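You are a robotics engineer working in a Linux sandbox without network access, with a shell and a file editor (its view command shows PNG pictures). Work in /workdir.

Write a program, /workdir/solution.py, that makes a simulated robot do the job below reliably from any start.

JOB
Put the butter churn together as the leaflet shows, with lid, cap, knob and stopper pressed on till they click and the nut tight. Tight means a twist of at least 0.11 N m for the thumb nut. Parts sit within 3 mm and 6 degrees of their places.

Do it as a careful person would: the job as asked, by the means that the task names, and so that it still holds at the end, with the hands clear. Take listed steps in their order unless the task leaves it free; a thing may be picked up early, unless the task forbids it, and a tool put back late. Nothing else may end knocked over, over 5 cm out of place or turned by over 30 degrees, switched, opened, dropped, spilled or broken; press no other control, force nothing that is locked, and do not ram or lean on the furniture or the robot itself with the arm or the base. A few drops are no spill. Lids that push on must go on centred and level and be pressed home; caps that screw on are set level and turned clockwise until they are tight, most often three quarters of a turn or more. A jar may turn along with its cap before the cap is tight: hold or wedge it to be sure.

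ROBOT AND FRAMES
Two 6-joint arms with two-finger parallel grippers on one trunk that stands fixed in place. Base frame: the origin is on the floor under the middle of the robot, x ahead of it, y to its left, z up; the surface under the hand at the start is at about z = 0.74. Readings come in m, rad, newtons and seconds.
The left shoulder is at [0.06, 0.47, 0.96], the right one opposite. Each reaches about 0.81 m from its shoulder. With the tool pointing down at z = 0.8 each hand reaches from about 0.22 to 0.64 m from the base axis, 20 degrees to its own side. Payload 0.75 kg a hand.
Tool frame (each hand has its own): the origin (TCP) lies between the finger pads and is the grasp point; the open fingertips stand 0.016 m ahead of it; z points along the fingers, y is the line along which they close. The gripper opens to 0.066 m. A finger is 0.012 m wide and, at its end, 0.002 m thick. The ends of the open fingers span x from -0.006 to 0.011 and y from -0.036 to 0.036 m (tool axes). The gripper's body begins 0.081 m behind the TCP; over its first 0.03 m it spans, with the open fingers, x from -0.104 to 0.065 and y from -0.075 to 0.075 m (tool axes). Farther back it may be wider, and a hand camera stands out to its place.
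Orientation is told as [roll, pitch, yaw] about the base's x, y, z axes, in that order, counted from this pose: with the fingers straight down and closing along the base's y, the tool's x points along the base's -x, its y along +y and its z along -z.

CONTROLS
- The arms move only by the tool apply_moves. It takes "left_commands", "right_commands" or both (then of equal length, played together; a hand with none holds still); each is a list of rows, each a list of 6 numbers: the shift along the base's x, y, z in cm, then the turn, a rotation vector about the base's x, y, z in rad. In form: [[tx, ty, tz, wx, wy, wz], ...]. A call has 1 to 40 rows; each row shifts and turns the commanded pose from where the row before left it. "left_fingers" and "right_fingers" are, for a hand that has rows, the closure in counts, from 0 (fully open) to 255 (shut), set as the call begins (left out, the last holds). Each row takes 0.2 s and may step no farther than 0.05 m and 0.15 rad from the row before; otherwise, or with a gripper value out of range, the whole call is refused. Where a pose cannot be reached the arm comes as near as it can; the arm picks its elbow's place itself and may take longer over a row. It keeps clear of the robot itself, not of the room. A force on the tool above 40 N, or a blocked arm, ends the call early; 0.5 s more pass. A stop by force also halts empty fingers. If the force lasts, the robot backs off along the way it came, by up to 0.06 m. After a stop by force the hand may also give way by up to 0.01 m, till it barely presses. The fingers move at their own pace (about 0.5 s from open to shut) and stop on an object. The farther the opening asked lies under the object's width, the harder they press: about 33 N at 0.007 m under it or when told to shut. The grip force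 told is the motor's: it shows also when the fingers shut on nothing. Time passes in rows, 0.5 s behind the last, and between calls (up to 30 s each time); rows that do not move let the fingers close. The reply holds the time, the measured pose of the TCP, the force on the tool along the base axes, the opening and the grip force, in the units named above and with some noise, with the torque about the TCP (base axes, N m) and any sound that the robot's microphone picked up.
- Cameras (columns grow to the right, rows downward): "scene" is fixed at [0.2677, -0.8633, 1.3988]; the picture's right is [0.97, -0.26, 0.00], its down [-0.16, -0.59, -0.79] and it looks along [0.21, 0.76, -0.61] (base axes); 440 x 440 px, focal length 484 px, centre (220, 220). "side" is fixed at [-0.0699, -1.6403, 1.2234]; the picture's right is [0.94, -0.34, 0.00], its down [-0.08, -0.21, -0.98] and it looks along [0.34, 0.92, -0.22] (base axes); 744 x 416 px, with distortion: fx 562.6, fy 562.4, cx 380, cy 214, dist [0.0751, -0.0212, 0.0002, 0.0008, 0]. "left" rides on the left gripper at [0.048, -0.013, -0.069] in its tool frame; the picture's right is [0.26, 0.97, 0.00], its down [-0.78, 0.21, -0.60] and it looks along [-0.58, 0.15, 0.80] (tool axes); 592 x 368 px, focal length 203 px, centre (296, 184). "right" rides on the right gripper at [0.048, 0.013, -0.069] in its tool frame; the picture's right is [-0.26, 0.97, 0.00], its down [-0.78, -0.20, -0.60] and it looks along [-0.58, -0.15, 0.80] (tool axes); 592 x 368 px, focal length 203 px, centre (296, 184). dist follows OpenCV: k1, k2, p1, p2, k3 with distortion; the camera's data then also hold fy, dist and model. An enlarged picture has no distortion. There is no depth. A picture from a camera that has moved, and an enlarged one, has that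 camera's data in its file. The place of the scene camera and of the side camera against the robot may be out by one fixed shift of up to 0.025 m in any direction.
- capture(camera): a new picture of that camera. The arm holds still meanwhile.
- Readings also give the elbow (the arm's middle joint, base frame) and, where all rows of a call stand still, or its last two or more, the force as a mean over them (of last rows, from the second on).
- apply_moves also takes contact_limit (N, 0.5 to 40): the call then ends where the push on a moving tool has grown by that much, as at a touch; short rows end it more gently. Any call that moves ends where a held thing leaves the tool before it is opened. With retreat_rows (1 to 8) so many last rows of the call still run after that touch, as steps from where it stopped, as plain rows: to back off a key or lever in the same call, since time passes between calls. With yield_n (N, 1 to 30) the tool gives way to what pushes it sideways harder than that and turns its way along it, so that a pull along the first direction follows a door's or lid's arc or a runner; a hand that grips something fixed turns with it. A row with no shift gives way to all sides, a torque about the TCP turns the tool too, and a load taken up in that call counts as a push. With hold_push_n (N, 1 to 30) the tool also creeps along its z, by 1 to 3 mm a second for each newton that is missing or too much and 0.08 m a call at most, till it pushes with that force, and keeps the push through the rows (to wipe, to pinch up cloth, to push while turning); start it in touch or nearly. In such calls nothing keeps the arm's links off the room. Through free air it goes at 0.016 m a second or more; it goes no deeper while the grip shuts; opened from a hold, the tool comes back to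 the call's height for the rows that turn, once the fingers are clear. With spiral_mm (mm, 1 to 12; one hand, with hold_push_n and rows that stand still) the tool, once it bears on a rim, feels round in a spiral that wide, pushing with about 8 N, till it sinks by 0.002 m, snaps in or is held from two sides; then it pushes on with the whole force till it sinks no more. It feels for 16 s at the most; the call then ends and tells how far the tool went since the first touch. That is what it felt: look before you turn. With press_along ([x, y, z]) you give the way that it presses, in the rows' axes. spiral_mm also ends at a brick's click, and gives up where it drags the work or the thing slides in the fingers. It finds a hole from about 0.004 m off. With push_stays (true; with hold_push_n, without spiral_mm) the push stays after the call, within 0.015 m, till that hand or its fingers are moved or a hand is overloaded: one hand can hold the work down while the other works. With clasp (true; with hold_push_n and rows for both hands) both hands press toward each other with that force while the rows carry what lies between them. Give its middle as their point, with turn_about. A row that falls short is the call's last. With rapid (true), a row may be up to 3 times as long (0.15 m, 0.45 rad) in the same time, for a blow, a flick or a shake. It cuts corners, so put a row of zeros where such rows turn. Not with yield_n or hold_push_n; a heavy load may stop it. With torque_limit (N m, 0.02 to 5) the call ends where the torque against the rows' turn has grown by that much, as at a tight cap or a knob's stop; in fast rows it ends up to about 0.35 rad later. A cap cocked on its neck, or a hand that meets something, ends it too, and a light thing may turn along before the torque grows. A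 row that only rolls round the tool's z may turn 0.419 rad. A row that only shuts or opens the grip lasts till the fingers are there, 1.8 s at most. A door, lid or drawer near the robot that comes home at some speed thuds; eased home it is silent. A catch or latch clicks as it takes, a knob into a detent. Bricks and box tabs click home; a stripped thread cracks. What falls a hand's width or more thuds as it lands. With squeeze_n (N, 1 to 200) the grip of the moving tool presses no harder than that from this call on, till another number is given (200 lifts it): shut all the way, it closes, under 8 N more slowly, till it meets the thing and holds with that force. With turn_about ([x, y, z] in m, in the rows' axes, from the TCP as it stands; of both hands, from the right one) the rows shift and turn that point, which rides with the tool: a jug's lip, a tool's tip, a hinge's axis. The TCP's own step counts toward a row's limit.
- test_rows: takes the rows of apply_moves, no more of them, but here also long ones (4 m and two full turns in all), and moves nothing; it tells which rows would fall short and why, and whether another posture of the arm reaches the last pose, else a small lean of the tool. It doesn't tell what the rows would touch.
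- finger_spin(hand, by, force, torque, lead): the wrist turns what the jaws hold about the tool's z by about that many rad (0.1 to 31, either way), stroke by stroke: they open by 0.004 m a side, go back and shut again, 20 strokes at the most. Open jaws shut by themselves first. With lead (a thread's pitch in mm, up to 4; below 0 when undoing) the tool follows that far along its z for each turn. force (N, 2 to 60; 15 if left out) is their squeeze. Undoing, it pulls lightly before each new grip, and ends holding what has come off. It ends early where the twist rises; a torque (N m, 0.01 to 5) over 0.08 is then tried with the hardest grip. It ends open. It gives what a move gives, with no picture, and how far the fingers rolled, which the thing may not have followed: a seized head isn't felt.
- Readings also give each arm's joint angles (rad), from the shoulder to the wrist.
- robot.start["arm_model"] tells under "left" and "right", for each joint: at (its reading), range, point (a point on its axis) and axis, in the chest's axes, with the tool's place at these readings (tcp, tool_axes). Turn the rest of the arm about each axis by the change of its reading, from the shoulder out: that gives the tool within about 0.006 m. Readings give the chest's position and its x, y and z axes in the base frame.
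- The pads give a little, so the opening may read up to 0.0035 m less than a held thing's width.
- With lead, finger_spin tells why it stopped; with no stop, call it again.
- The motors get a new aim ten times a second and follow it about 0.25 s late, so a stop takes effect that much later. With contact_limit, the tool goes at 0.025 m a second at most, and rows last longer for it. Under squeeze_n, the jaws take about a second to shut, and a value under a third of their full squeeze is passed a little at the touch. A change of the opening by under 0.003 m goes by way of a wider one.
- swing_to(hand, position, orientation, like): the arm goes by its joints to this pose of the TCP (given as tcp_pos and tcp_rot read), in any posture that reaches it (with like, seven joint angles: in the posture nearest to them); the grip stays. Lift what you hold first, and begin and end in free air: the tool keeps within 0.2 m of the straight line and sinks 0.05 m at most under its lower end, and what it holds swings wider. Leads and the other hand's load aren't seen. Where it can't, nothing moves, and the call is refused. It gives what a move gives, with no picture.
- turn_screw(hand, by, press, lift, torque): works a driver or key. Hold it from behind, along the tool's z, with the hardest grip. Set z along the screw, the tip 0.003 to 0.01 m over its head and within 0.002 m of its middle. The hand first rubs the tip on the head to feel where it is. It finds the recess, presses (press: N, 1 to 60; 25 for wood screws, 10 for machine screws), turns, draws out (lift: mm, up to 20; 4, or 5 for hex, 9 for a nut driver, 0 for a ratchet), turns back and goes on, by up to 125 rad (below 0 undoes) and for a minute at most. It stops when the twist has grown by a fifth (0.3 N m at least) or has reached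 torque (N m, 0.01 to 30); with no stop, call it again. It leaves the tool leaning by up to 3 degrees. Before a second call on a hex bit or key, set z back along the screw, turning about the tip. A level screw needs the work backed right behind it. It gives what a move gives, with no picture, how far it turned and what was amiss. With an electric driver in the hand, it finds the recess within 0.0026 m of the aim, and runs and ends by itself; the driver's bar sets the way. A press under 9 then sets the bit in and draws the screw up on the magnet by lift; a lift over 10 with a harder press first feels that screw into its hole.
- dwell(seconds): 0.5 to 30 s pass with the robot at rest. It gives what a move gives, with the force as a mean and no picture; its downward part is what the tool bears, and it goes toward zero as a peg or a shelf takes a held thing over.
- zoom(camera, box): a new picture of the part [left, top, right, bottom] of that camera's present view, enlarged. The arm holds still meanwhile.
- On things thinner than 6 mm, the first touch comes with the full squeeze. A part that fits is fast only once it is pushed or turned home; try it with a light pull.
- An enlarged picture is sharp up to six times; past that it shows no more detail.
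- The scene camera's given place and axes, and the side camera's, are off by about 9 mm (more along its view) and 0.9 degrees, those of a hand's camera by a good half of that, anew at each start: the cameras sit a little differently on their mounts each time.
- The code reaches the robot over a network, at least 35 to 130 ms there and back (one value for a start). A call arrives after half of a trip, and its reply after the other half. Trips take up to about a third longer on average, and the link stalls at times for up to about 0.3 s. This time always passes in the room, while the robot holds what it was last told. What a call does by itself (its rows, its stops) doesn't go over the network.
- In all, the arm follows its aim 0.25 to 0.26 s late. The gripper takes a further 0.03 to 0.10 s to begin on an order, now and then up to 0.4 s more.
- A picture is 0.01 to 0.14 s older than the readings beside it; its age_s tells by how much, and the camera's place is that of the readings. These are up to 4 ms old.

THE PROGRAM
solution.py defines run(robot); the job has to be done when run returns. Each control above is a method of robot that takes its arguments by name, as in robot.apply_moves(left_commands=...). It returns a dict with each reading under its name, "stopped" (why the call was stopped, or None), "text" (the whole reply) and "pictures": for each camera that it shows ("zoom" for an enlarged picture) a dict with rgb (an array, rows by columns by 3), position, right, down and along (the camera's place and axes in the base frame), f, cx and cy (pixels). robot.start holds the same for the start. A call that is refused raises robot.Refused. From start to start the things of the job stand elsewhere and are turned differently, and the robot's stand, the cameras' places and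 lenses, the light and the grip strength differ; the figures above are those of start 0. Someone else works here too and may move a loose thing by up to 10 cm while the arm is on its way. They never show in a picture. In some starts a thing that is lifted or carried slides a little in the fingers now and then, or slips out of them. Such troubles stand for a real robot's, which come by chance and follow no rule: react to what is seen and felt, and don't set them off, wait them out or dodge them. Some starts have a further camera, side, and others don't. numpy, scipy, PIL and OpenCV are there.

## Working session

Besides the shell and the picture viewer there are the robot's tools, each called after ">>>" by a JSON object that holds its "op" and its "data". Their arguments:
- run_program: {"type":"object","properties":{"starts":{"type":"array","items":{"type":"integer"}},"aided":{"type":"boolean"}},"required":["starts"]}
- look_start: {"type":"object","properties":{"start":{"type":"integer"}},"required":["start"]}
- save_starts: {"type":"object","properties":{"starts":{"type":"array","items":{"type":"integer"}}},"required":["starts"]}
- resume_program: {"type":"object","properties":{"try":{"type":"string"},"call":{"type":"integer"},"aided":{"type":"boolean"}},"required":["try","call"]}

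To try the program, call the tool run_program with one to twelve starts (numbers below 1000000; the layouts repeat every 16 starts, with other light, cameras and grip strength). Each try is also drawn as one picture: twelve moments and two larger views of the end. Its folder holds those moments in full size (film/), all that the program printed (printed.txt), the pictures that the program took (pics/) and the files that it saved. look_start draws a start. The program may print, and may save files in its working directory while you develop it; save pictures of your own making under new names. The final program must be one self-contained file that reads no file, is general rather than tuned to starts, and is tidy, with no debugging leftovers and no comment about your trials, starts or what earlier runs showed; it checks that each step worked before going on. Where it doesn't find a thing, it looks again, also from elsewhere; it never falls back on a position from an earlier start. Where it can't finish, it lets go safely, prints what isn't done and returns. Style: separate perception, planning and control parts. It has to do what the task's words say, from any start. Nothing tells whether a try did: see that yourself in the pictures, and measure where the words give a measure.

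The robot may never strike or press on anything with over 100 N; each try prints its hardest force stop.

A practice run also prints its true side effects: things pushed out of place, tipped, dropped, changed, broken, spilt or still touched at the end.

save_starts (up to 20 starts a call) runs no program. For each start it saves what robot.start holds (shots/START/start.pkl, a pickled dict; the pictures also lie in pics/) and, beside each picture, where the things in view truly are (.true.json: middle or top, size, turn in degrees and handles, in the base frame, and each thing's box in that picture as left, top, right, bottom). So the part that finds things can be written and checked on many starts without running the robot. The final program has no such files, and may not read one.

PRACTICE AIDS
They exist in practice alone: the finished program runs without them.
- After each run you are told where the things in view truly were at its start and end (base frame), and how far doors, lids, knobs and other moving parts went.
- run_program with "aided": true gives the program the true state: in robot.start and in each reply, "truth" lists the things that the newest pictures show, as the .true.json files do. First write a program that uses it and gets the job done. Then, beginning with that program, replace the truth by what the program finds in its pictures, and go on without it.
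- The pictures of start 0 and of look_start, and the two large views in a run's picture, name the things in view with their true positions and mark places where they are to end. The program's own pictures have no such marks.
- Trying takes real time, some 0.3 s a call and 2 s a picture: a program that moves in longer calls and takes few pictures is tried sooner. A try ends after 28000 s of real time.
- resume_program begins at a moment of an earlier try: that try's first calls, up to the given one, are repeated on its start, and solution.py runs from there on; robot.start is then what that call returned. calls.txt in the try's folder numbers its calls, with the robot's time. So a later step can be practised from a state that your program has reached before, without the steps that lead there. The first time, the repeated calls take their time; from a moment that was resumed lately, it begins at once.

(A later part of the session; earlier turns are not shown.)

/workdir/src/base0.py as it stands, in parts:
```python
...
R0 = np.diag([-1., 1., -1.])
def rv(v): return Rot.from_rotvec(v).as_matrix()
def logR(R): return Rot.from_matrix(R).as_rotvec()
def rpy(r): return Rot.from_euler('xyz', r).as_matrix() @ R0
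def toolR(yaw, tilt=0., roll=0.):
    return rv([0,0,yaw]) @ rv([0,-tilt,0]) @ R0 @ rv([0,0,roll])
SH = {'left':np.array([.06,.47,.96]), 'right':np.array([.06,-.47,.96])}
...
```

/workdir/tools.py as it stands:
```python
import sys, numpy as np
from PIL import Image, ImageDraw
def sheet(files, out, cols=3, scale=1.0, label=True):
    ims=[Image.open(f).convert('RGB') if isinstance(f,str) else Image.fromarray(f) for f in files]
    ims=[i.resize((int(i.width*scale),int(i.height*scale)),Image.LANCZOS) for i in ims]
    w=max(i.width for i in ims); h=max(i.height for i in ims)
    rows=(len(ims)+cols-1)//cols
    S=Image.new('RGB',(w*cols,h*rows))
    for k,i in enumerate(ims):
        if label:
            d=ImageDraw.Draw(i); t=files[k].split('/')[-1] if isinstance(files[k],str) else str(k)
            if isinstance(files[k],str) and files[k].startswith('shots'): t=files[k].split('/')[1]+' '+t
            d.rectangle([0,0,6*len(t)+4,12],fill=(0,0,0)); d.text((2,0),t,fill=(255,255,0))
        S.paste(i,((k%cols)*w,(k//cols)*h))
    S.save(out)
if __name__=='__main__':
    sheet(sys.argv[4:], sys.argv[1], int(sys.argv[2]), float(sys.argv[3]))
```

>>> {"op": "run_program", "data": {"starts": [3,1,13,7], "aided": true}}

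```text
start 3: the program ran to its end; ended at 1 s after 18 calls; force stops 0; side effects: none; picture: runs/005_start3/film.png
truly, at the start (base frame, m): churn jar middle [0.397, 0.076, 0.805], turned 124.0 degrees; churn paddle middle [0.642, 0.29, 0.822], turned 9.0 degrees; small gear middle [0.561, -0.293, 0.753], turned 34.0 degrees; crank wheel middle [0.711, -0.268, 0.771], turned -158.0 degrees; churn lid middle [0.463, 0.386, 0.777], turned -175.0 degrees; shaft cap middle [0.642, -0.16, 0.754], turned -116.0 degrees; thumb nut middle [0.565, -0.147, 0.754], turned -143.0 degrees; crank knob middle [0.641, 0.087, 0.756], turned 166.0 degrees; filler stopper middle [0.586, -0.361, 0.759], turned 24.0 degrees; checked cloth middle [0.387, -0.745, 0.754]; muslin middle [0.575, -0.717, 0.755]; parts board middle [0.539, 0.411, 0.753], turned -81.0 degrees
truly, at the end (base frame, m): churn jar middle [0.397, 0.076, 0.805], turned 124.0 degrees; churn paddle middle [0.642, 0.29, 0.822], turned 9.0 degrees; small gear middle [0.561, -0.293, 0.753], turned 34.0 degrees; crank wheel middle [0.711, -0.268, 0.771], turned -158.0 degrees; churn lid middle [0.463, 0.386, 0.777], turned -175.0 degrees; shaft cap middle [0.642, -0.16, 0.754], turned -116.0 degrees; thumb nut middle [0.565, -0.147, 0.754], turned -143.0 degrees; crank knob middle [0.641, 0.087, 0.756], turned 166.0 degrees; filler stopper middle [0.586, -0.361, 0.759], turned 24.0 degrees; checked cloth middle [0.387, -0.745, 0.754]; muslin middle [0.575, -0.717, 0.755]; parts board middle [0.539, 0.411, 0.753], turned -81.0 degrees

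start 1: the program ran to its end; ended at 3 s after 18 calls; force stops 0; side effects: none; picture: runs/005_start1/film.png
truly, at the start (base frame, m): churn jar middle [0.62, -0.094, 0.805], turned -51.0 degrees; churn paddle middle [0.465, -0.033, 0.814], turned 102.0 degrees; small gear middle [0.471, -0.328, 0.753], turned 141.0 degrees; crank wheel middle [0.661, -0.487, 0.771], turned -104.0 degrees; churn lid middle [0.44, 0.326, 0.777], turned 58.0 degrees; shaft cap middle [0.607, -0.574, 0.754], turned 29.0 degrees; thumb nut middle [0.42, -0.29, 0.751], turned -47.0 degrees; crank knob middle [0.658, -0.207, 0.756], turned 104.0 degrees; filler stopper middle [0.642, -0.347, 0.759], turned 122.0 degrees; parts board middle [0.536, 0.21, 0.753], turned -92.0 degrees
truly, at the end (base frame, m): churn jar middle [0.62, -0.094, 0.805], turned -51.0 degrees; churn paddle middle [0.465, -0.033, 0.814], turned 102.0 degrees; small gear middle [0.471, -0.328, 0.753], turned 141.0 degrees; crank wheel middle [0.661, -0.487, 0.771], turned -104.0 degrees; churn lid middle [0.44, 0.326, 0.777], turned 58.0 degrees; shaft cap middle [0.607, -0.574, 0.754], turned 29.0 degrees; thumb nut middle [0.42, -0.29, 0.751], turned -47.0 degrees; crank knob middle [0.658, -0.207, 0.756], turned 104.0 degrees; filler stopper middle [0.642, -0.347, 0.759], turned 122.0 degrees; parts board middle [0.536, 0.21, 0.753], turned -92.0 degrees

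start 13: the program ran to its end; ended at 1 s after 18 calls; force stops 0; side effects: none; picture: runs/005_start13/film.png
truly, at the start (base frame, m): churn jar middle [0.517, 0.015, 0.805], turned -95.0 degrees; churn paddle middle [0.618, 0.369, 0.822], turned 123.0 degrees; small gear middle [0.439, -0.256, 0.753], turned 36.0 degrees; crank wheel middle [0.452, -0.473, 0.771], turned -33.0 degrees; churn lid middle [0.475, 0.239, 0.777], turned 83.0 degrees; shaft cap middle [0.529, -0.081, 0.746], turned -43.0 degrees; thumb nut middle [0.58, -0.419, 0.754], turned -176.0 degrees; crank knob middle [0.423, -0.119, 0.756], turned 2.0 degrees; filler stopper middle [0.687, -0.209, 0.759], turned 23.0 degrees; parts board middle [0.555, 0.296, 0.753], turned -86.0 degrees
truly, at the end (base frame, m): churn jar middle [0.517, 0.015, 0.805], turned -95.0 degrees; churn paddle middle [0.618, 0.369, 0.822], turned 123.0 degrees; small gear middle [0.439, -0.256, 0.753], turned 36.0 degrees; crank wheel middle [0.452, -0.473, 0.771], turned -33.0 degrees; churn lid middle [0.475, 0.239, 0.777], turned 83.0 degrees; shaft cap middle [0.529, -0.081, 0.746], turned -43.0 degrees; thumb nut middle [0.58, -0.419, 0.754], turned -176.0 degrees; crank knob middle [0.423, -0.119, 0.756], turned 2.0 degrees; filler stopper middle [0.687, -0.209, 0.759], turned 23.0 degrees; parts board middle [0.555, 0.296, 0.753], turned -86.0 degrees

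start 7: the program ran to its end; ended at 1 s after 18 calls; force stops 0; side effects: none; picture: runs/005_start7/film.png
truly, at the start (base frame, m): churn jar middle [0.607, 0.099, 0.805], turned 126.0 degrees; churn paddle middle [0.53, 0.265, 0.822], turned -121.0 degrees; small gear middle [0.545, -0.136, 0.753], turned 2.0 degrees; crank wheel middle [0.646, -0.333, 0.771], turned 23.0 degrees; churn lid middle [0.653, 0.424, 0.777], turned -90.0 degrees; shaft cap middle [0.385, -0.019, 0.746], turned 31.0 degrees; thumb nut middle [0.532, -0.304, 0.754], turned 154.0 degrees; crank knob middle [0.435, -0.094, 0.764], turned -74.0 degrees; filler stopper middle [0.572, -0.385, 0.752], turned -3.0 degrees; parts board middle [0.536, -0.225, 0.744], turned -78.0 degrees
truly, at the end (base frame, m): churn jar middle [0.607, 0.099, 0.805], turned 126.0 degrees; churn paddle middle [0.53, 0.265, 0.822], turned -121.0 degrees; small gear middle [0.545, -0.136, 0.753], turned 2.0 degrees; crank wheel middle [0.646, -0.333, 0.771], turned 23.0 degrees; churn lid middle [0.653, 0.424, 0.777], turned -90.0 degrees; shaft cap middle [0.385, -0.019, 0.746], turned 31.0 degrees; thumb nut middle [0.532, -0.304, 0.754], turned 154.0 degrees; crank knob middle [0.435, -0.094, 0.764], turned -74.0 degrees; filler stopper middle [0.572, -0.385, 0.752], turned -3.0 degrees; parts board middle [0.536, -0.225, 0.744], turned -78.0 degrees
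```

```bash
cd /workdir; python3 - <<'EOF'
import pickle, numpy as np
from tools import sheet
Z={s:pickle.load(open(f'runs/005_start{s}/zooms.pkl','rb')) for s in (3,1,13,7)}
def get(s,cam,n): return [p['rgb'] for c,t,p in Z[s] if c==cam and n in t['name']][0]
sheet([get(3,'side','lid'),get(3,'side','paddle'),get(1,'side','wheel'),get(1,'side','nut'),get(1,'side','stopper'),get(7,'side','stopper')],'tmp/a.png',2,1.0)
EOF
```

```text
(no output)
```

View /workdir/tmp/a.png

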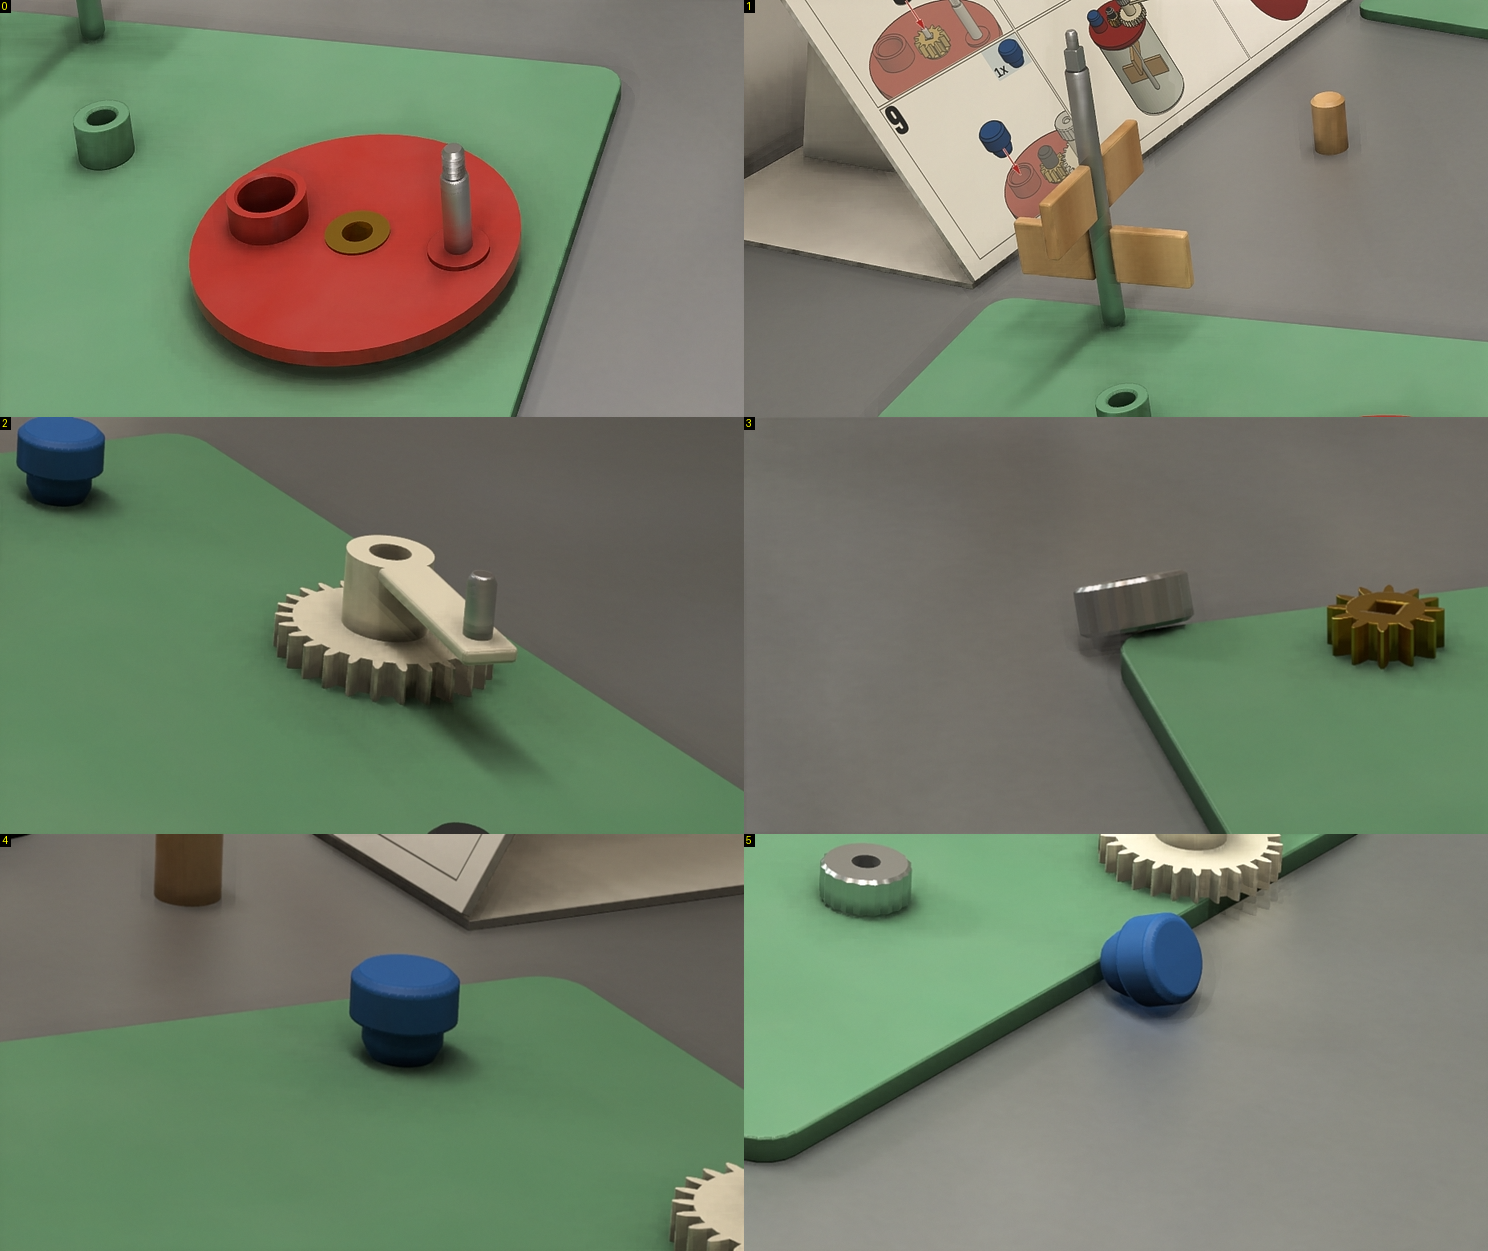

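```bash
cd /workdir; cat > meas.py <<'EOF'
import pickle, numpy as np, cv2, json
from tools import sheet
Z={s:pickle.load(open(f'runs/005_start{s}/zooms.pkl','rb')) for s in (3,1,13,7)}
def get(s,cam,n): return [(t,p) for c,t,p in Z[s] if c==cam and n in t['name']][0]
def proj(p,X):
    v=X-p['position']; z=v@p['along']
    return np.stack([p['cx']+p['f']*(v@p['right'])/z, p['cy']+p['f']*(v@p['down'])/z],-1)
def plane(p,O,a,b,ar,br,k,grid=5):
    # a to the right, b up ; mm ranges ; k px per mm
    A=np.arange(ar[0],ar[1],1/k); B=np.arange(br[1],br[0],-1/k)
    X=O+A[None,:,None]*a/1e3+B[:,None,None]*b/1e3
    uv=proj(p,X).astype(np.float32)-.5
    im=cv2.remap(p['rgb'],uv[...,0],uv[...,1],cv2.INTER_CUBIC)
    im=(255*(im/255.)**.75).astype(np.uint8)
    for x in range(int(np.ceil(ar[0])),int(ar[1])):
        for y in range(int(np.ceil(br[0])),int(br[1])):
            if x%grid==0 or y%grid==0:
                if k<8 and not(x%grid==0 and y%grid==0): continue
                cv2.circle(im,(int(round((x-ar[0])*k)),int(round((br[1]-y)*k))),1 if (x%grid==0 and y%grid==0) else 0,(255,255,0),-1)
    g=grid if k>=8 else 2*grid
    for x in range(int(np.ceil(ar[0])),int(ar[1])):
        if x%g==0: cv2.putText(im,str(x),(int((x-ar[0])*k)-8,12),0,.4,(0,255,255),1)
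    for y in range(int(np.ceil(br[0])),int(br[1])):
        if y%g==0: cv2.putText(im,str(y),(2,int((br[1]-y)*k)+4),0,.4,(0,255,255),1)
    return im
def side(s,cam,n,ar,br,k,off=(0,0)):
    t,p=get(s,cam,n); O=np.array([*t['centre'][:2],t['foot_top_z'][0]])
    d=O-p['position']; el=np.degrees(np.arctan2(-d[2],np.hypot(*d[:2]))); print(n,'elev',el.round(1),'dist',np.linalg.norm(d).round(3),'yaw',t['yaw'])
    a=np.cross(d,[0,0,1]); a/=np.linalg.norm(a)
    return plane(p,O+off[0]*a/1e3+np.array([0,0,off[1]/1e3]),a,np.array([0,0,1.]),ar,br,k)
EOF
python3 - <<'EOF'
from meas import *
ims=[side(1,'side',n,(-30,30),(-20,40),8) for n in ('stopper','knob','cap','gear')]+[side(7,'side','nut',(-30,30),(-20,40),8),side(1,'side','jar',(-30,30),(-20,40),8)]
sheet(ims,'tmp/a.png',3,label=False)
EOF
```

```text
stopper elev 22.7 dist 0.863 yaw 122.0
knob elev 20.2 dist 0.986 yaw 104.0
cap elev 29.3 dist 0.678 yaw 29.0
gear elev 24.2 dist 0.81 yaw 141.0
nut elev 27.6 dist 1.05 yaw 154.0
jar elev 18.6 dist 1.067 yaw -51.0
```

View /workdir/tmp/a.png

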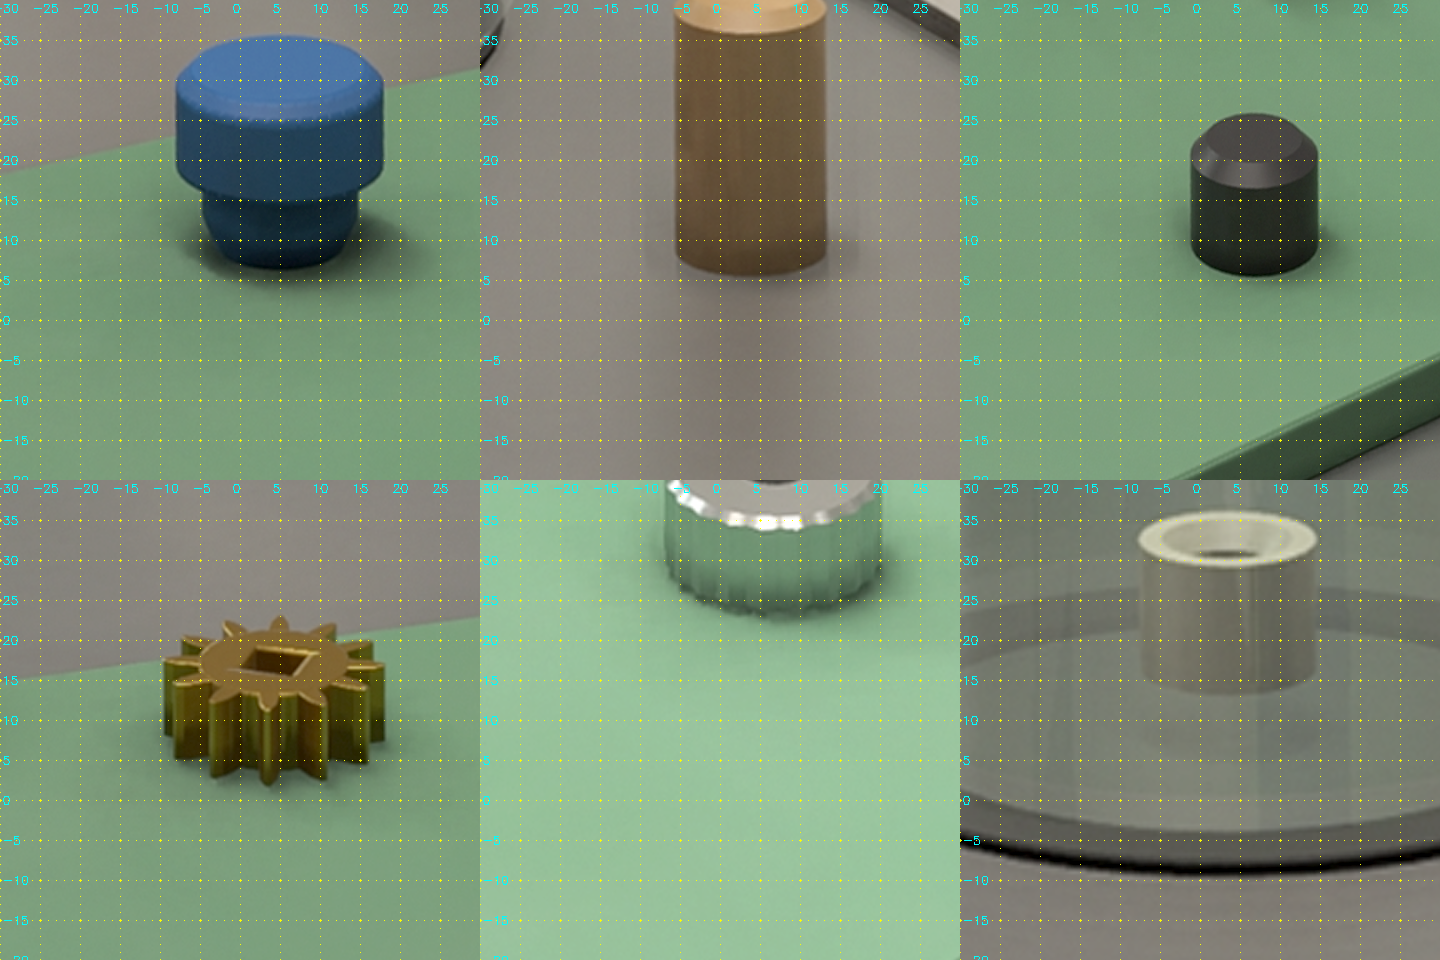

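```bash
cd /workdir; cat >> src/base0.py <<'EOF'
def Rx(a): return rv([a,0,0])
def Ry(a): return rv([0,a,0])
def Rz(a): return rv([0,0,a])
RT=np.array([[0,0,1.],[0,1,0],[-1,0,0]])
L1=np.hypot(.06,.3); A1=np.arctan2(.06,.3); L2=.3; L3=.2
SG={'right':np.array([1,1,1,1,1,1.]),'left':np.array([-1,1,1,-1,1,-1.])}
def fk(h,q,jac=False):
    p=SH[h].copy(); R=Rz(q[0]); ax=[np.array([0,0,1.]),R[:,1]]; pt=[p,p]
    R=R@Ry(q[1]); p=p+R@[.06,0,.3]; ax.append(R[:,1]); pt.append(p)
    R=R@Ry(q[2]-np.pi/2); ax.append(R[:,0]); pt.append(p); p=p+R[:,0]*L2
    R=R@Rx(q[3]); ax.append(R[:,1]); pt.append(p)
    R=R@Ry(q[4]); ax.append(R[:,0]); pt.append(p); p=p+R[:,0]*L3
    R=R@Rx(q[5])@RT
    if jac: return np.array([np.r_[np.cross(a,p-o),a] for a,o in zip(ax,pt)]).T
    return p,R
def ik(h,p,R):
    w=p-R[:,2]*L3-SH[h]; d=np.linalg.norm(w)
    if d>L1+L2: return None
    q0=np.arctan2(w[1],w[0]); el=np.arctan2(w[2],np.hypot(w[0],w[1]))
    a=np.arccos((L1**2+d*d-L2**2)/(2*L1*d)); b=np.arccos((L1**2+L2**2-d*d)/(2*L1*L2))
    q1=np.pi/2-el-a-A1; q2=np.pi-b+A1
    M=(Rz(q0)@Ry(q1+q2-np.pi/2)).T@R@RT.T
    return np.array([q0,q1,q2,np.arctan2(M[1,0],-M[2,0]),np.arccos(M[0,0]),np.arctan2(M[0,1],M[0,2])])
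def qread(h,r): return np.array(r[h+'_joint angles'])[[0,1,3,4,5,6]]*SG[h]
EOF
python3 - <<'EOF'
exec(open('src/base0.py').read())
np.set_printoptions(suppress=True,precision=4,linewidth=200)
for s in (0,3,9):
    st=pickle.load(open(f'shots/{s}/start.pkl','rb'))
    for h in ('left','right'):
        q=qread(h,st); p,R=fk(h,q); print(h,q,p-st[h+'_tcp_pos'],logR(R@rpy(st[h+'_tcp_rot']).T), ik(h,p,R)-q)
EOF
cat > exp3.py <<'EOF'
def run(robot):
    np.set_printoptions(suppress=True, linewidth=200, precision=4)
    log=[]
    T={'right':(np.array([.33,-.09,.95]),toolR(.9,0)),'left':(np.array([.55,.35,1.0]),toolR(-.2,.3))}
    for h in T:
        p,R=T[h]
        r=robot.swing_to(hand=h,position=list(p),orientation=list(Rot.from_matrix(R@R0).as_euler('xyz')))
        print(h,np.array(r[h+'_tcp_pos'])-p,qread(h,r)-ik(h,p,R),r['time'])
    print(r['text'])
    q0={h:ik(h,*T[h]) for h in T}; cur=dict(T)
    seq=list(np.arange(1,9))+list(np.arange(7,-9,-1))+list(np.arange(-7,9))+[0]
    for k in seq:
        kw={}; qc={}
        for h in T:
            qc[h]=q0[h]+k*np.array([.002,.004,.004,.005,.005,.005])*np.array([1,1,-1,1,1,1]); p,R=fk(h,qc[h])
            kw[h+'_commands']=[list(np.r_[(p-cur[h][0])*100,logR(R@cur[h][1].T)]),[0]*6,[0]*6]; cur[h]=(p,R)
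        r=robot.apply_moves(**kw)
        log.append((k,qc,{a:b for a,b in r.items() if a!='pictures'}))
    pickle.dump(log,open('log.pkl','wb'))
    print(time.time())
EOF
cat src/base0.py exp3.py > solution.py
```

```text
left [-0.962  0.557  0.984 -0.002  1.614 -0.958] [-0.0002 -0.0008 -0.0007] [-0.0002  0.0003 -0.002 ] [ 0.  0. -0.  0.  0.  0.]
right [ 0.67  -0.017  1.412  0.002  1.759  0.667] [ 0.0003  0.0001 -0.0004] [-0.0011  0.002   0.0013] [ 0. -0.  0.  0.  0.  0.]
left [-0.902  0.283  1.414 -0.     1.456 -0.901] [ 0.0002 -0.0001 -0.0002] [-0.0001  0.0001  0.001 ] [ 0. -0.  0.  0. -0.  0.]
right [-0.836  0.042  1.628 -0.002  1.508 -0.836] [ 0.0004 -0.0003 -0.0003] [0.0017 0.0019 0.0025] [ 0.  0. -0.  0.  0.  0.]
left [-0.864  0.063  1.304 -0.002  1.784 -0.862] [ 0.     -0.0002 -0.0003] [-0.0011  0.0026 -0.0024] [ 0.  0.  0. -0. -0.  0.]
right [0.92  0.363 1.117 0.    1.676 0.916] [-0.0004  0.0002 -0.0001] [-0.0014  0.0008  0.002 ] [ 0. -0.  0.  0.  0.  0.]
```

>>> {"op": "run_program", "data": {"starts": [0,2]}}

```text
start 0: the program crashed; ended at 0 s after 1 calls; force stops 0; side effects: none; picture: runs/006_start0/film.png
truly, at the start (base frame, m): churn jar middle [0.438, -0.024, 0.805], turned 177.0 degrees; churn paddle middle [0.423, 0.212, 0.822], turned 142.0 degrees; small gear middle [0.576, -0.279, 0.753], turned -115.0 degrees; crank wheel middle [0.628, -0.395, 0.771], turned 19.0 degrees; churn lid middle [0.442, 0.406, 0.777], turned -101.0 degrees; shaft cap middle [0.461, -0.371, 0.754], turned 146.0 degrees; thumb nut middle [0.622, -0.189, 0.754], turned 154.0 degrees; crank knob middle [0.658, -0.096, 0.756], turned -125.0 degrees; filler stopper middle [0.559, -0.525, 0.751], turned -61.0 degrees; parts board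 middle [0.535, 0.319, 0.753], turned -84.0 degrees; parts board middle [0.572, -0.337, 0.744], turned -90.0 degrees
truly, at the end (base frame, m): churn jar middle [0.438, -0.024, 0.805], turned 177.0 degrees; churn paddle middle [0.423, 0.212, 0.822], turned 142.0 degrees; small gear middle [0.576, -0.279, 0.753], turned -115.0 degrees; crank wheel middle [0.628, -0.395, 0.771], turned 19.0 degrees; churn lid middle [0.442, 0.406, 0.777], turned -101.0 degrees; shaft cap middle [0.461, -0.371, 0.754], turned 146.0 degrees; thumb nut middle [0.622, -0.189, 0.754], turned 154.0 degrees; crank knob middle [0.658, -0.096, 0.756], turned -125.0 degrees; filler stopper middle [0.559, -0.525, 0.751], turned -61.0 degrees; parts board middle [0.535, 0.319, 0.753], turned -84.0 degrees; parts board middle [0.572, -0.337, 0.744], turned -90.0 degrees
Traceback (most recent call last):
  File "solution.py", line 70, in run
    r=robot.swing_to(hand=h,position=list(p),orientation=list(Rot.from_matrix(R@R0).as_euler('xyz')))
Refused: it found no way there; nothing moved

start 2: the program crashed; ended at 0 s after 1 calls; force stops 0; side effects: none; picture: runs/006_start2/film.png
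truly, at the start (base frame, m): churn jar middle [0.478, -0.152, 0.805], turned 96.0 degrees; churn paddle middle [0.625, -0.029, 0.814], turned 91.0 degrees; small gear middle [0.569, -0.163, 0.745], turned 171.0 degrees; crank wheel middle [0.631, -0.504, 0.771], turned -131.0 degrees; churn lid middle [0.492, 0.31, 0.777], turned 45.0 degrees; shaft cap middle [0.527, -0.529, 0.754], turned 119.0 degrees; thumb nut middle [0.484, -0.46, 0.754], turned -9.0 degrees; crank knob middle [0.788, -0.417, 0.756], turned -24.0 degrees; filler stopper middle [0.42, -0.397, 0.759], turned -57.0 degrees; parts board middle [0.557, -0.481, 0.744], turned -84.0 degrees; parts board middle [0.534, 0.222, 0.753], turned -106.0 degrees
truly, at the end (base frame, m): churn jar middle [0.478, -0.152, 0.805], turned 96.0 degrees; churn paddle middle [0.625, -0.029, 0.814], turned 91.0 degrees; small gear middle [0.569, -0.163, 0.745], turned 171.0 degrees; crank wheel middle [0.631, -0.504, 0.771], turned -131.0 degrees; churn lid middle [0.492, 0.31, 0.777], turned 45.0 degrees; shaft cap middle [0.527, -0.529, 0.754], turned 119.0 degrees; thumb nut middle [0.484, -0.46, 0.754], turned -9.0 degrees; crank knob middle [0.788, -0.417, 0.756], turned -24.0 degrees; filler stopper middle [0.42, -0.397, 0.759], turned -57.0 degrees; parts board middle [0.557, -0.481, 0.744], turned -84.0 degrees; parts board middle [0.534, 0.222, 0.753], turned -106.0 degrees
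Traceback (most recent call last):
  File "solution.py", line 70, in run
    r=robot.swing_to(hand=h,position=list(p),orientation=list(Rot.from_matrix(R@R0).as_euler('xyz')))
Refused: it found no way there; nothing moved
```

```bash
cd /workdir; sed -i "s/T={'right':(np.array(\[.33,-.09,.95\]),toolR(.9,0)),'left':(np.array(\[.55,.35,1.0\]),toolR(-.2,.3))}/T={'left':(np.array([.55,.35,1.0]),toolR(-.2,.3)),'right':(np.array([.33,-.02,.95]),toolR(1.0,0))}/" exp3.py; sed -i 's/    log=\[\]/    log=[]; print(time.time())/' exp3.py; cat src/base0.py exp3.py > solution.py
```

```text
(no output)
```

>>> {"op": "run_program", "data": {"starts": [0,2], "aided": true}}

```text
start 0: the program ran to its end; ended at 50 s after 43 calls; force stops 0; side effects: none; picture: runs/007_start0/film.png
truly, at the start (base frame, m): churn jar middle [0.438, -0.024, 0.805], turned 177.0 degrees; churn paddle middle [0.423, 0.212, 0.822], turned 142.0 degrees; small gear middle [0.576, -0.279, 0.753], turned -115.0 degrees; crank wheel middle [0.628, -0.395, 0.771], turned 19.0 degrees; churn lid middle [0.442, 0.406, 0.777], turned -101.0 degrees; shaft cap middle [0.461, -0.371, 0.754], turned 146.0 degrees; thumb nut middle [0.622, -0.189, 0.754], turned 154.0 degrees; crank knob middle [0.658, -0.096, 0.756], turned -125.0 degrees; filler stopper middle [0.559, -0.525, 0.751], turned -61.0 degrees; parts board middle [0.535, 0.319, 0.753], turned -84.0 degrees; parts board middle [0.572, -0.337, 0.744], turned -90.0 degrees
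truly, at the end (base frame, m): churn jar middle [0.438, -0.024, 0.805], turned 177.0 degrees; churn paddle middle [0.423, 0.212, 0.822], turned 142.0 degrees; small gear middle [0.576, -0.279, 0.753], turned -115.0 degrees; crank wheel middle [0.628, -0.395, 0.771], turned 19.0 degrees; churn lid middle [0.442, 0.406, 0.777], turned -101.0 degrees; shaft cap middle [0.461, -0.371, 0.754], turned 146.0 degrees; thumb nut middle [0.622, -0.189, 0.754], turned 154.0 degrees; crank knob middle [0.658, -0.096, 0.756], turned -125.0 degrees; filler stopper middle [0.559, -0.525, 0.751], turned -61.0 degrees; parts board middle [0.535, 0.319, 0.753], turned -84.0 degrees; parts board middle [0.572, -0.337, 0.744], turned -90.0 degrees
1797909615.904292
left [ 0.0001 -0.0014 -0.0227] [-0.0025  0.0466 -0.0015 -0.0027  0.004  -0.0025] 1.6
right [-0.0018 -0.0042 -0.0077] [-0.0024  0.0048  0.0207  0.002  -0.0011  0.0026] 3.1
time: 3.1
left_tcp_pos: [0.5503, 0.3491, 0.9775]
left_tcp_rot: [0.002, -0.253, -0.199]
left_contact_force: [14.3, -4.3, 0.7]
left_moment: [-0.04, 0.14, 0.05]
left_grip_width: 0.066
left_grip_force: 0.1
left_joint angles: [0.248, 0.351, 0.0, 1.388, -0.014, 1.152, 0.051]
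left_elbow: [0.2162, 0.4323, 1.2193]
right_tcp_pos: [0.3282, -0.0242, 0.9423]
right_tcp_rot: [0.0, 0.023, 0.995]
right_contact_force: [-10.6, -16.4, -3.3]
right_moment: [-0.28, 0.17, -0.01]
right_grip_width: 0.066
right_grip_force: 0.1
right_joint angles: [1.028, 0.635, 0.0, 1.018, 0.002, 1.513, 0.033]
right_elbow: [0.1783, -0.2776, 1.1688]
chest position: [0.0001, -0.0, 0.96]
chest axes: [[1.0, 0.0, 0.0], [0.0, 1.0, 0.0], [0.0, 0.0, 1.0]]
1797909673.7143984

start 2: the program ran to its end; ended at 54 s after 43 calls; force stops 0; side effects: none; picture: runs/007_start2/film.png
truly, at the start (base frame, m): churn jar middle [0.478, -0.152, 0.805], turned 96.0 degrees; churn paddle middle [0.625, -0.029, 0.814], turned 91.0 degrees; small gear middle [0.569, -0.163, 0.745], turned 171.0 degrees; crank wheel middle [0.631, -0.504, 0.771], turned -131.0 degrees; churn lid middle [0.492, 0.31, 0.777], turned 45.0 degrees; shaft cap middle [0.527, -0.529, 0.754], turned 119.0 degrees; thumb nut middle [0.484, -0.46, 0.754], turned -9.0 degrees; crank knob middle [0.788, -0.417, 0.756], turned -24.0 degrees; filler stopper middle [0.42, -0.397, 0.759], turned -57.0 degrees; parts board middle [0.557, -0.481, 0.744], turned -84.0 degrees; parts board middle [0.534, 0.222, 0.753], turned -106.0 degrees
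truly, at the end (base frame, m): churn jar middle [0.478, -0.152, 0.805], turned 96.0 degrees; churn paddle middle [0.625, -0.029, 0.814], turned 91.0 degrees; small gear middle [0.569, -0.163, 0.745], turned 171.0 degrees; crank wheel middle [0.631, -0.504, 0.771], turned -131.0 degrees; churn lid middle [0.492, 0.31, 0.777], turned 45.0 degrees; shaft cap middle [0.527, -0.529, 0.754], turned 119.0 degrees; thumb nut middle [0.484, -0.46, 0.754], turned -9.0 degrees; crank knob middle [0.788, -0.417, 0.756], turned -24.0 degrees; filler stopper middle [0.42, -0.397, 0.759], turned -57.0 degrees; parts board middle [0.534, 0.222, 0.753], turned -106.0 degrees
1797909618.6121395
left [ 0.0002 -0.0009 -0.0221] [-0.0005  0.0466 -0.0035 -0.0027  0.006  -0.0025] 1.7
right [-0.0009 -0.0036 -0.0056] [-0.0024  0.0068  0.0077 -0.002   0.0059  0.0026] 3.5
time: 3.5
left_tcp_pos: [0.5502, 0.3497, 0.9777]
left_tcp_rot: [0.002, -0.253, -0.197]
left_contact_force: [13.1, -4.1, 0.7]
left_moment: [-0.01, 0.33, 0.03]
left_grip_width: 0.0661
left_grip_force: 0.0
left_joint angles: [0.246, 0.353, 0.0, 1.386, -0.016, 1.154, 0.052]
left_elbow: [0.2138, 0.4306, 1.2258]
right_tcp_pos: [0.3291, -0.0236, 0.9444]
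right_tcp_rot: [-0.002, 0.021, 0.995]
right_contact_force: [-8.9, -15.4, -1.6]
right_moment: [-0.19, 0.21, -0.02]
right_grip_width: 0.0661
right_grip_force: 0.1
right_joint angles: [1.028, 0.637, 0.0, 1.005, -0.002, 1.52, 0.033]
right_elbow: [0.1779, -0.2772, 1.1625]
chest position: [0.0002, -0.0, 0.96]
chest axes: [[1.0, 0.0, 0.0], [0.0, 1.0, 0.0], [0.0, 0.0, 1.0]]
1797909677.3760765
```

```bash
cd /workdir; python3 -c "import matplotlib; print(matplotlib.__version__)"; pip list 2>/dev/null | head -40; python3 - <<'EOF'
exec(open('src/base0.py').read())
np.set_printoptions(suppress=True,precision=1,linewidth=200)
for s in (0,2):
  log=pickle.load(open(f'runs/007_start{s}/log.pkl','rb'))
  for h in ('left','right'):
    E=[];T=[]
    for k,qc,r in log:
        q=ik(h,np.array(r[h+'_tcp_pos']),rpy(r[h+'_tcp_rot'])); J=fk(h,q,True)
        tau=J.T@np.r_[r[h+'_mean force'],r[h+'_moment']]
        E.append(qc[h]-q); T.append(tau)
        if s==0 and h=='right': print(k,(qc[h]-q)*1e3,(q-log[-1][1][h])*1e3, np.round(tau*10,1))
    E=np.array(E);T=np.array(T)
    print(s,h,'max',E.max(0)*1e3,'min',E.min(0)*1e3)
    for j in range(6):
        c=np.polyfit(E[:,j],T[:,j],1); print('  j',j,'K %.1f  tau0 %.2f  e0 %.1f res %.2f'%(-c[0],c[1],-c[1]/c[0]*1e3,np.std(np.polyval(c,E[:,j])-T[:,j])))
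EOF
```

```text
0 left max [ 3.4 -4.2  6.8  5.9  8.4  6.3] min [ -4.1 -47.3 -18.2  -7.1 -16.9  -9.1]
  j 0 K 81.5  tau0 0.01  e0 0.1 res 0.16
  j 1 K -24.3  tau0 1.35  e0 -55.3 res 1.00
  j 2 K 453.6  tau0 -2.72  e0 -6.0 res 2.02
  j 3 K 48.0  tau0 -0.00  e0 -0.1 res 0.11
  j 4 K -248.5  tau0 0.35  e0 -1.4 res 1.77
  j 5 K 9.7  tau0 -0.02  e0 -1.7 res 0.04
1 [  2.3  -1.8 -24.3   0.3  10.3   2.6] [-0.3  5.8 20.3  4.7 -5.3  2.4] [-4.2 22.4 55.8 -2.4 37.9 -0.1]
2 [  0.   -3.8 -21.6   2.1  12.6   3.5] [ 4.  11.8 13.6  7.9 -2.6  6.5] [-1.5 23.4 56.1 -1.5 38.  -0.1]
3 [  0.   -7.4 -11.3   5.6   3.1  -0.5] [ 6.  19.4 -0.7  9.4 11.9 15.5] [-0.7 21.  51.5 -1.8 37.1 -0.4]
4 [  2.2  -5.  -15.7  -0.8   1.7   5. ] [ 5.8 21.  -0.3 20.8 18.3 15. ] [-0.8 16.6 46.  -1.  32.4 -0.5]
5 [  1.8  -5.1 -17.1   1.6   5.3   0.7] [ 8.2 25.1 -2.9 23.4 19.7 24.3] [-0.9 20.5 51.5 -1.7 37.1 -1. ]
6 [  2.9  -2.7 -17.9   5.5   7.9   3.8] [ 9.1 26.7 -6.1 24.5 22.1 26.2] [-1.6  9.4 30.9 -2.  23.6 -0.2]
7 [  2.7  -8.3 -15.3   0.8   4.6   7.6] [ 11.3  36.3 -12.7  34.2  30.4  27.4] [ 0.4 25.3 58.2 -1.9 39.7 -0.6]
8 [  4.8  -3.1 -21.    1.3  10.6   3.9] [ 11.2  35.1 -11.   38.7  29.4  36.1] [-0.6  6.6 27.5 -2.  22.8 -0.5]
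7 [  2.3  -7.6 -15.7  -1.7   4.6  -1.6] [ 11.7  35.6 -12.3  36.7  30.4  36.6] [ 0.3 16.9 46.  -0.3 34.  -0.2]
6 [  0.1 -11.5 -12.1  -5.4   1.7  -1.8] [ 11.9  35.5 -11.9  35.4  28.3  31.8] [ 2.9 17.4 40.4  1.2 27.   0.3]
5 [ -1.9 -16.4  -8.2  -2.8   4.2  -4.9] [ 11.9  36.4 -11.8  27.8  20.8  29.9] [  1.9 -20.5 -28.6   2.  -14.7   0. ]
4 [  0.6 -20.2  -5.1  -7.2   1.6   1.7] [  7.4  36.2 -10.9  27.2  18.4  18.3] [  1.6 -19.6 -31.    1.8 -16.7   0.4]
3 [ -1.5 -25.   -3.1  -3.2   0.   -4.7] [ 7.5 37.  -8.9 18.2 15.  19.7] [  2.1 -21.5 -38.7   2.1 -23.1   0.4]
2 [ -2.5 -28.2  -0.9  -0.7  -3.5   1. ] [ 6.5 36.2 -7.1 10.7 13.5  9. ] [ 0.8  0.9 -3.6  1.5 -5.   0.3]
1 [ -3.8 -32.2  -1.5   0.4  -3.1  -3.5] [ 5.8 36.2 -2.5  4.6  8.1  8.5] [  1.8 -14.8 -39.2   1.6 -27.2   0.4]
0 [ -1.9 -35.9   1.6  -4.6  -7.5  -6.7] [ 1.9 35.9 -1.6  4.6  7.5  6.7] [  0.5  -4.5 -19.8   1.1 -16.2   0.4]
-1 [ -1.6 -39.8   0.8  -6.   -3.   -0.5] [-0.4 35.8  3.2  1.  -2.  -4.5] [  3.3 -15.3 -46.5   2.1 -33.4   0.4]
-2 [ -1.2 -42.2  -1.2  -8.9  -1.6  -5.2] [-2.8 34.2  9.2 -1.1 -8.4 -4.8] [  2.  -16.9 -55.5   2.1 -41.3   0.7]
-3 [ -3.3 -47.2   0.7  -1.6  -3.8  -2.2] [ -2.7  35.2  11.3 -13.4 -11.2 -12.8] [  2.  -16.1 -57.7   1.5 -43.4   0.2]
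-4 [ -3.  -43.3  -5.9   0.7   0.9  -4.6] [ -5.   27.3  21.9 -20.7 -20.9 -15.4] [  2.9  -7.8 -47.9   1.7 -38.7   0.3]
-5 [ -1.9 -46.4  -1.3  -4.   -0.3   0.4] [ -8.1  26.4  21.3 -21.  -24.7 -25.4] [  2.8 -13.6 -56.1   1.3 -43.1   0.2]
-6 [ -0.  -48.7   1.2   1.2  -5.4   0.4] [-12.   24.7  22.8 -31.2 -24.6 -30.4] [  2.7  -5.1 -41.5   0.8 -35.2  -0.4]
-7 [ -1.8 -48.7   2.9  -2.9  -6.2  -6.5] [-12.2  20.7  25.1 -32.1 -28.8 -28.5] [  2.1 -12.6 -53.8   0.5 -41.5   0.5]
-8 [ -2.2 -49.6   5.9  -1.7  -7.   -3.6] [-13.8  17.6  26.1 -38.3 -33.  -36.4] [  3.9 -13.2 -55.4   1.9 -42.3   0.4]
-7 [ -0.8 -43.4  -2.9   2.3   1.6   1.7] [-13.2  15.4  30.9 -37.3 -36.6 -36.7] [  2.6  -1.8 -31.7  -0.2 -30.1   0. ]
-6 [  1.8 -39.2  -6.5   3.2   5.7  -1.3] [-13.8  15.2  30.5 -33.2 -35.7 -28.7] [ -0.2  -3.9 -38.5  -1.3 -32.7  -0.3]
-5 [  2.6 -35.1 -10.5  -0.9   2.6   3.6] [-12.6  15.1  30.5 -24.1 -27.6 -28.6] [-2.5 24.3 22.1 -1.6  5.6 -0. ]
-4 [  0.7 -30.7 -13.9   5.    7.6   5.6] [ -8.7  14.7  29.9 -25.  -27.6 -25.6] [ -3.6   2.5 -14.9  -2.6 -14.9  -0.2]
-3 [  2.3 -24.5 -20.1   1.9  10.4   4. ] [ -8.3  12.5  32.1 -16.9 -25.4 -19. ] [-0.5 20.7 19.  -1.1  5.4 -0.4]
-2 [  0.9 -22.5 -15.3  -0.4   2.6   1.2] [ -4.9  14.5  23.3  -9.6 -12.6 -11.2] [-3.2 24.2 32.5 -0.2 15.4 -0.3]
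-1 [  0.8 -17.5 -13.5  -0.5   1.    4.5] [-2.8 13.5 17.5 -4.5 -6.  -9.5] [-1.1 24.1 45.6 -0.8 27.5  0.6]
0 [  2.4 -12.9 -18.3  -0.7   7.2   2.4] [-2.4 12.9 18.3  0.7 -7.2 -2.4] [-3.1 15.4 33.3 -1.8 20.9  0.1]
1 [  1.9 -11.4  -9.5   0.2   1.1   3.2] [ 0.1 15.4  5.5  4.8  3.9  1.8] [-0.3 15.3 37.8 -1.  25.7 -0.4]
2 [  0.2  -8.4 -12.1   5.1   5.7   4.4] [ 3.8 16.4  4.1  4.9  4.3  5.6] [-1.8 16.2 39.7 -1.5 27.1 -0.3]
3 [  1.8 -10.3  -8.    1.5  -1.2   2.4] [ 4.2 22.3 -4.  13.5 16.2 12.6] [-0.3 24.8 57.4 -1.6 39.  -0.4]
4 [ -0.   -6.7 -11.6   6.3   3.9   3.5] [ 8.  22.7 -4.4 13.7 16.1 16.5] [-1.6  4.8 21.4 -1.7 17.9 -0.3]
5 [  1.9  -6.9 -13.1   0.6   1.3   1.8] [ 8.1 26.9 -6.9 24.4 23.7 23.2] [-0.4 12.1 38.5 -0.7 27.9  0. ]
6 [  2.5  -4.1 -15.4   4.6   5.8   7.3] [ 9.5 28.1 -8.6 25.4 24.2 22.7] [-0.7  7.2 27.9 -1.1 22.3 -0.3]
7 [  3.   -9.2 -10.5   1.5   0.7   1.8] [ 11.   37.2 -17.5  33.5  34.3  33.2] [ 1.1 25.  57.  -1.6 38.6 -0.5]
8 [ -0.5  -4.4 -16.3   6.2   6.8   1.4] [ 16.5  36.4 -15.7  33.8  33.2  38.6] [-2.4  5.3 24.8 -2.4 21.  -1. ]
0 [ -2.2 -36.7  -2.7  -1.4  -0.6  -5.1] [ 2.2 36.7  2.7  1.4  0.6  5.1] [  1.6 -15.2 -45.5   2.  -32.8   1. ]
0 right max [ 4.8 -1.8  5.9  6.3 12.6  7.6] min [ -3.8 -49.6 -24.3  -8.9  -7.5  -6.7]
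  j 0 K 59.2  tau0 0.04  e0 0.6 res 0.17
  j 1 K -65.3  tau0 1.93  e0 -29.5 res 1.16
  j 2 K 447.9  tau0 -3.70  e0 -8.3 res 2.37
  j 3 K 33.1  tau0 -0.03  e0 -0.8 res 0.11
  j 4 K -364.4  tau0 -0.58  e0 1.6 res 2.43
  j 5 K 6.9  tau0 0.00  e0 0.1 res 0.03
2 left max [ 3.6 -2.   7.8  6.7  8.3  8.1] min [ -5.5 -48.5 -17.9  -7.3 -12.9  -9.4]
  j 0 K 68.9  tau0 -0.01  e0 -0.1 res 0.14
  j 1 K -21.1  tau0 1.27  e0 -60.0 res 1.05
  j 2 K 376.2  tau0 -2.23  e0 -5.9 res 1.91
  j 3 K 37.0  tau0 -0.04  e0 -1.1 res 0.13
  j 4 K -244.3  tau0 -0.04  e0 0.2 res 1.57
  j 5 K 6.7  tau0 -0.00  e0 -0.6 res 0.04
2 right max [ 4.2  1.7  8.1  7.1 12.   7.6] min [ -4.4 -49.7 -21.3  -6.1  -9.2  -7.1]
  j 0 K 68.2  tau0 0.06  e0 0.9 res 0.16
  j 1 K -35.6  tau0 1.28  e0 -35.8 res 1.18
  j 2 K 330.8  tau0 -1.93  e0 -5.8 res 2.68
  j 3 K 31.7  tau0 -0.01  e0 -0.2 res 0.11
  j 4 K -215.0  tau0 0.05  e0 -0.2 res 2.40
  j 5 K 6.2  tau0 -0.01  e0 -0.9 res 0.03Traceback (most recent call last):
  File "<string>", line 1, in <module>
    import matplotlib; print(matplotlib.__version__)
    ^^^^^^^^^^^^^^^^^
ModuleNotFoundError: No module named 'matplotlib'
```

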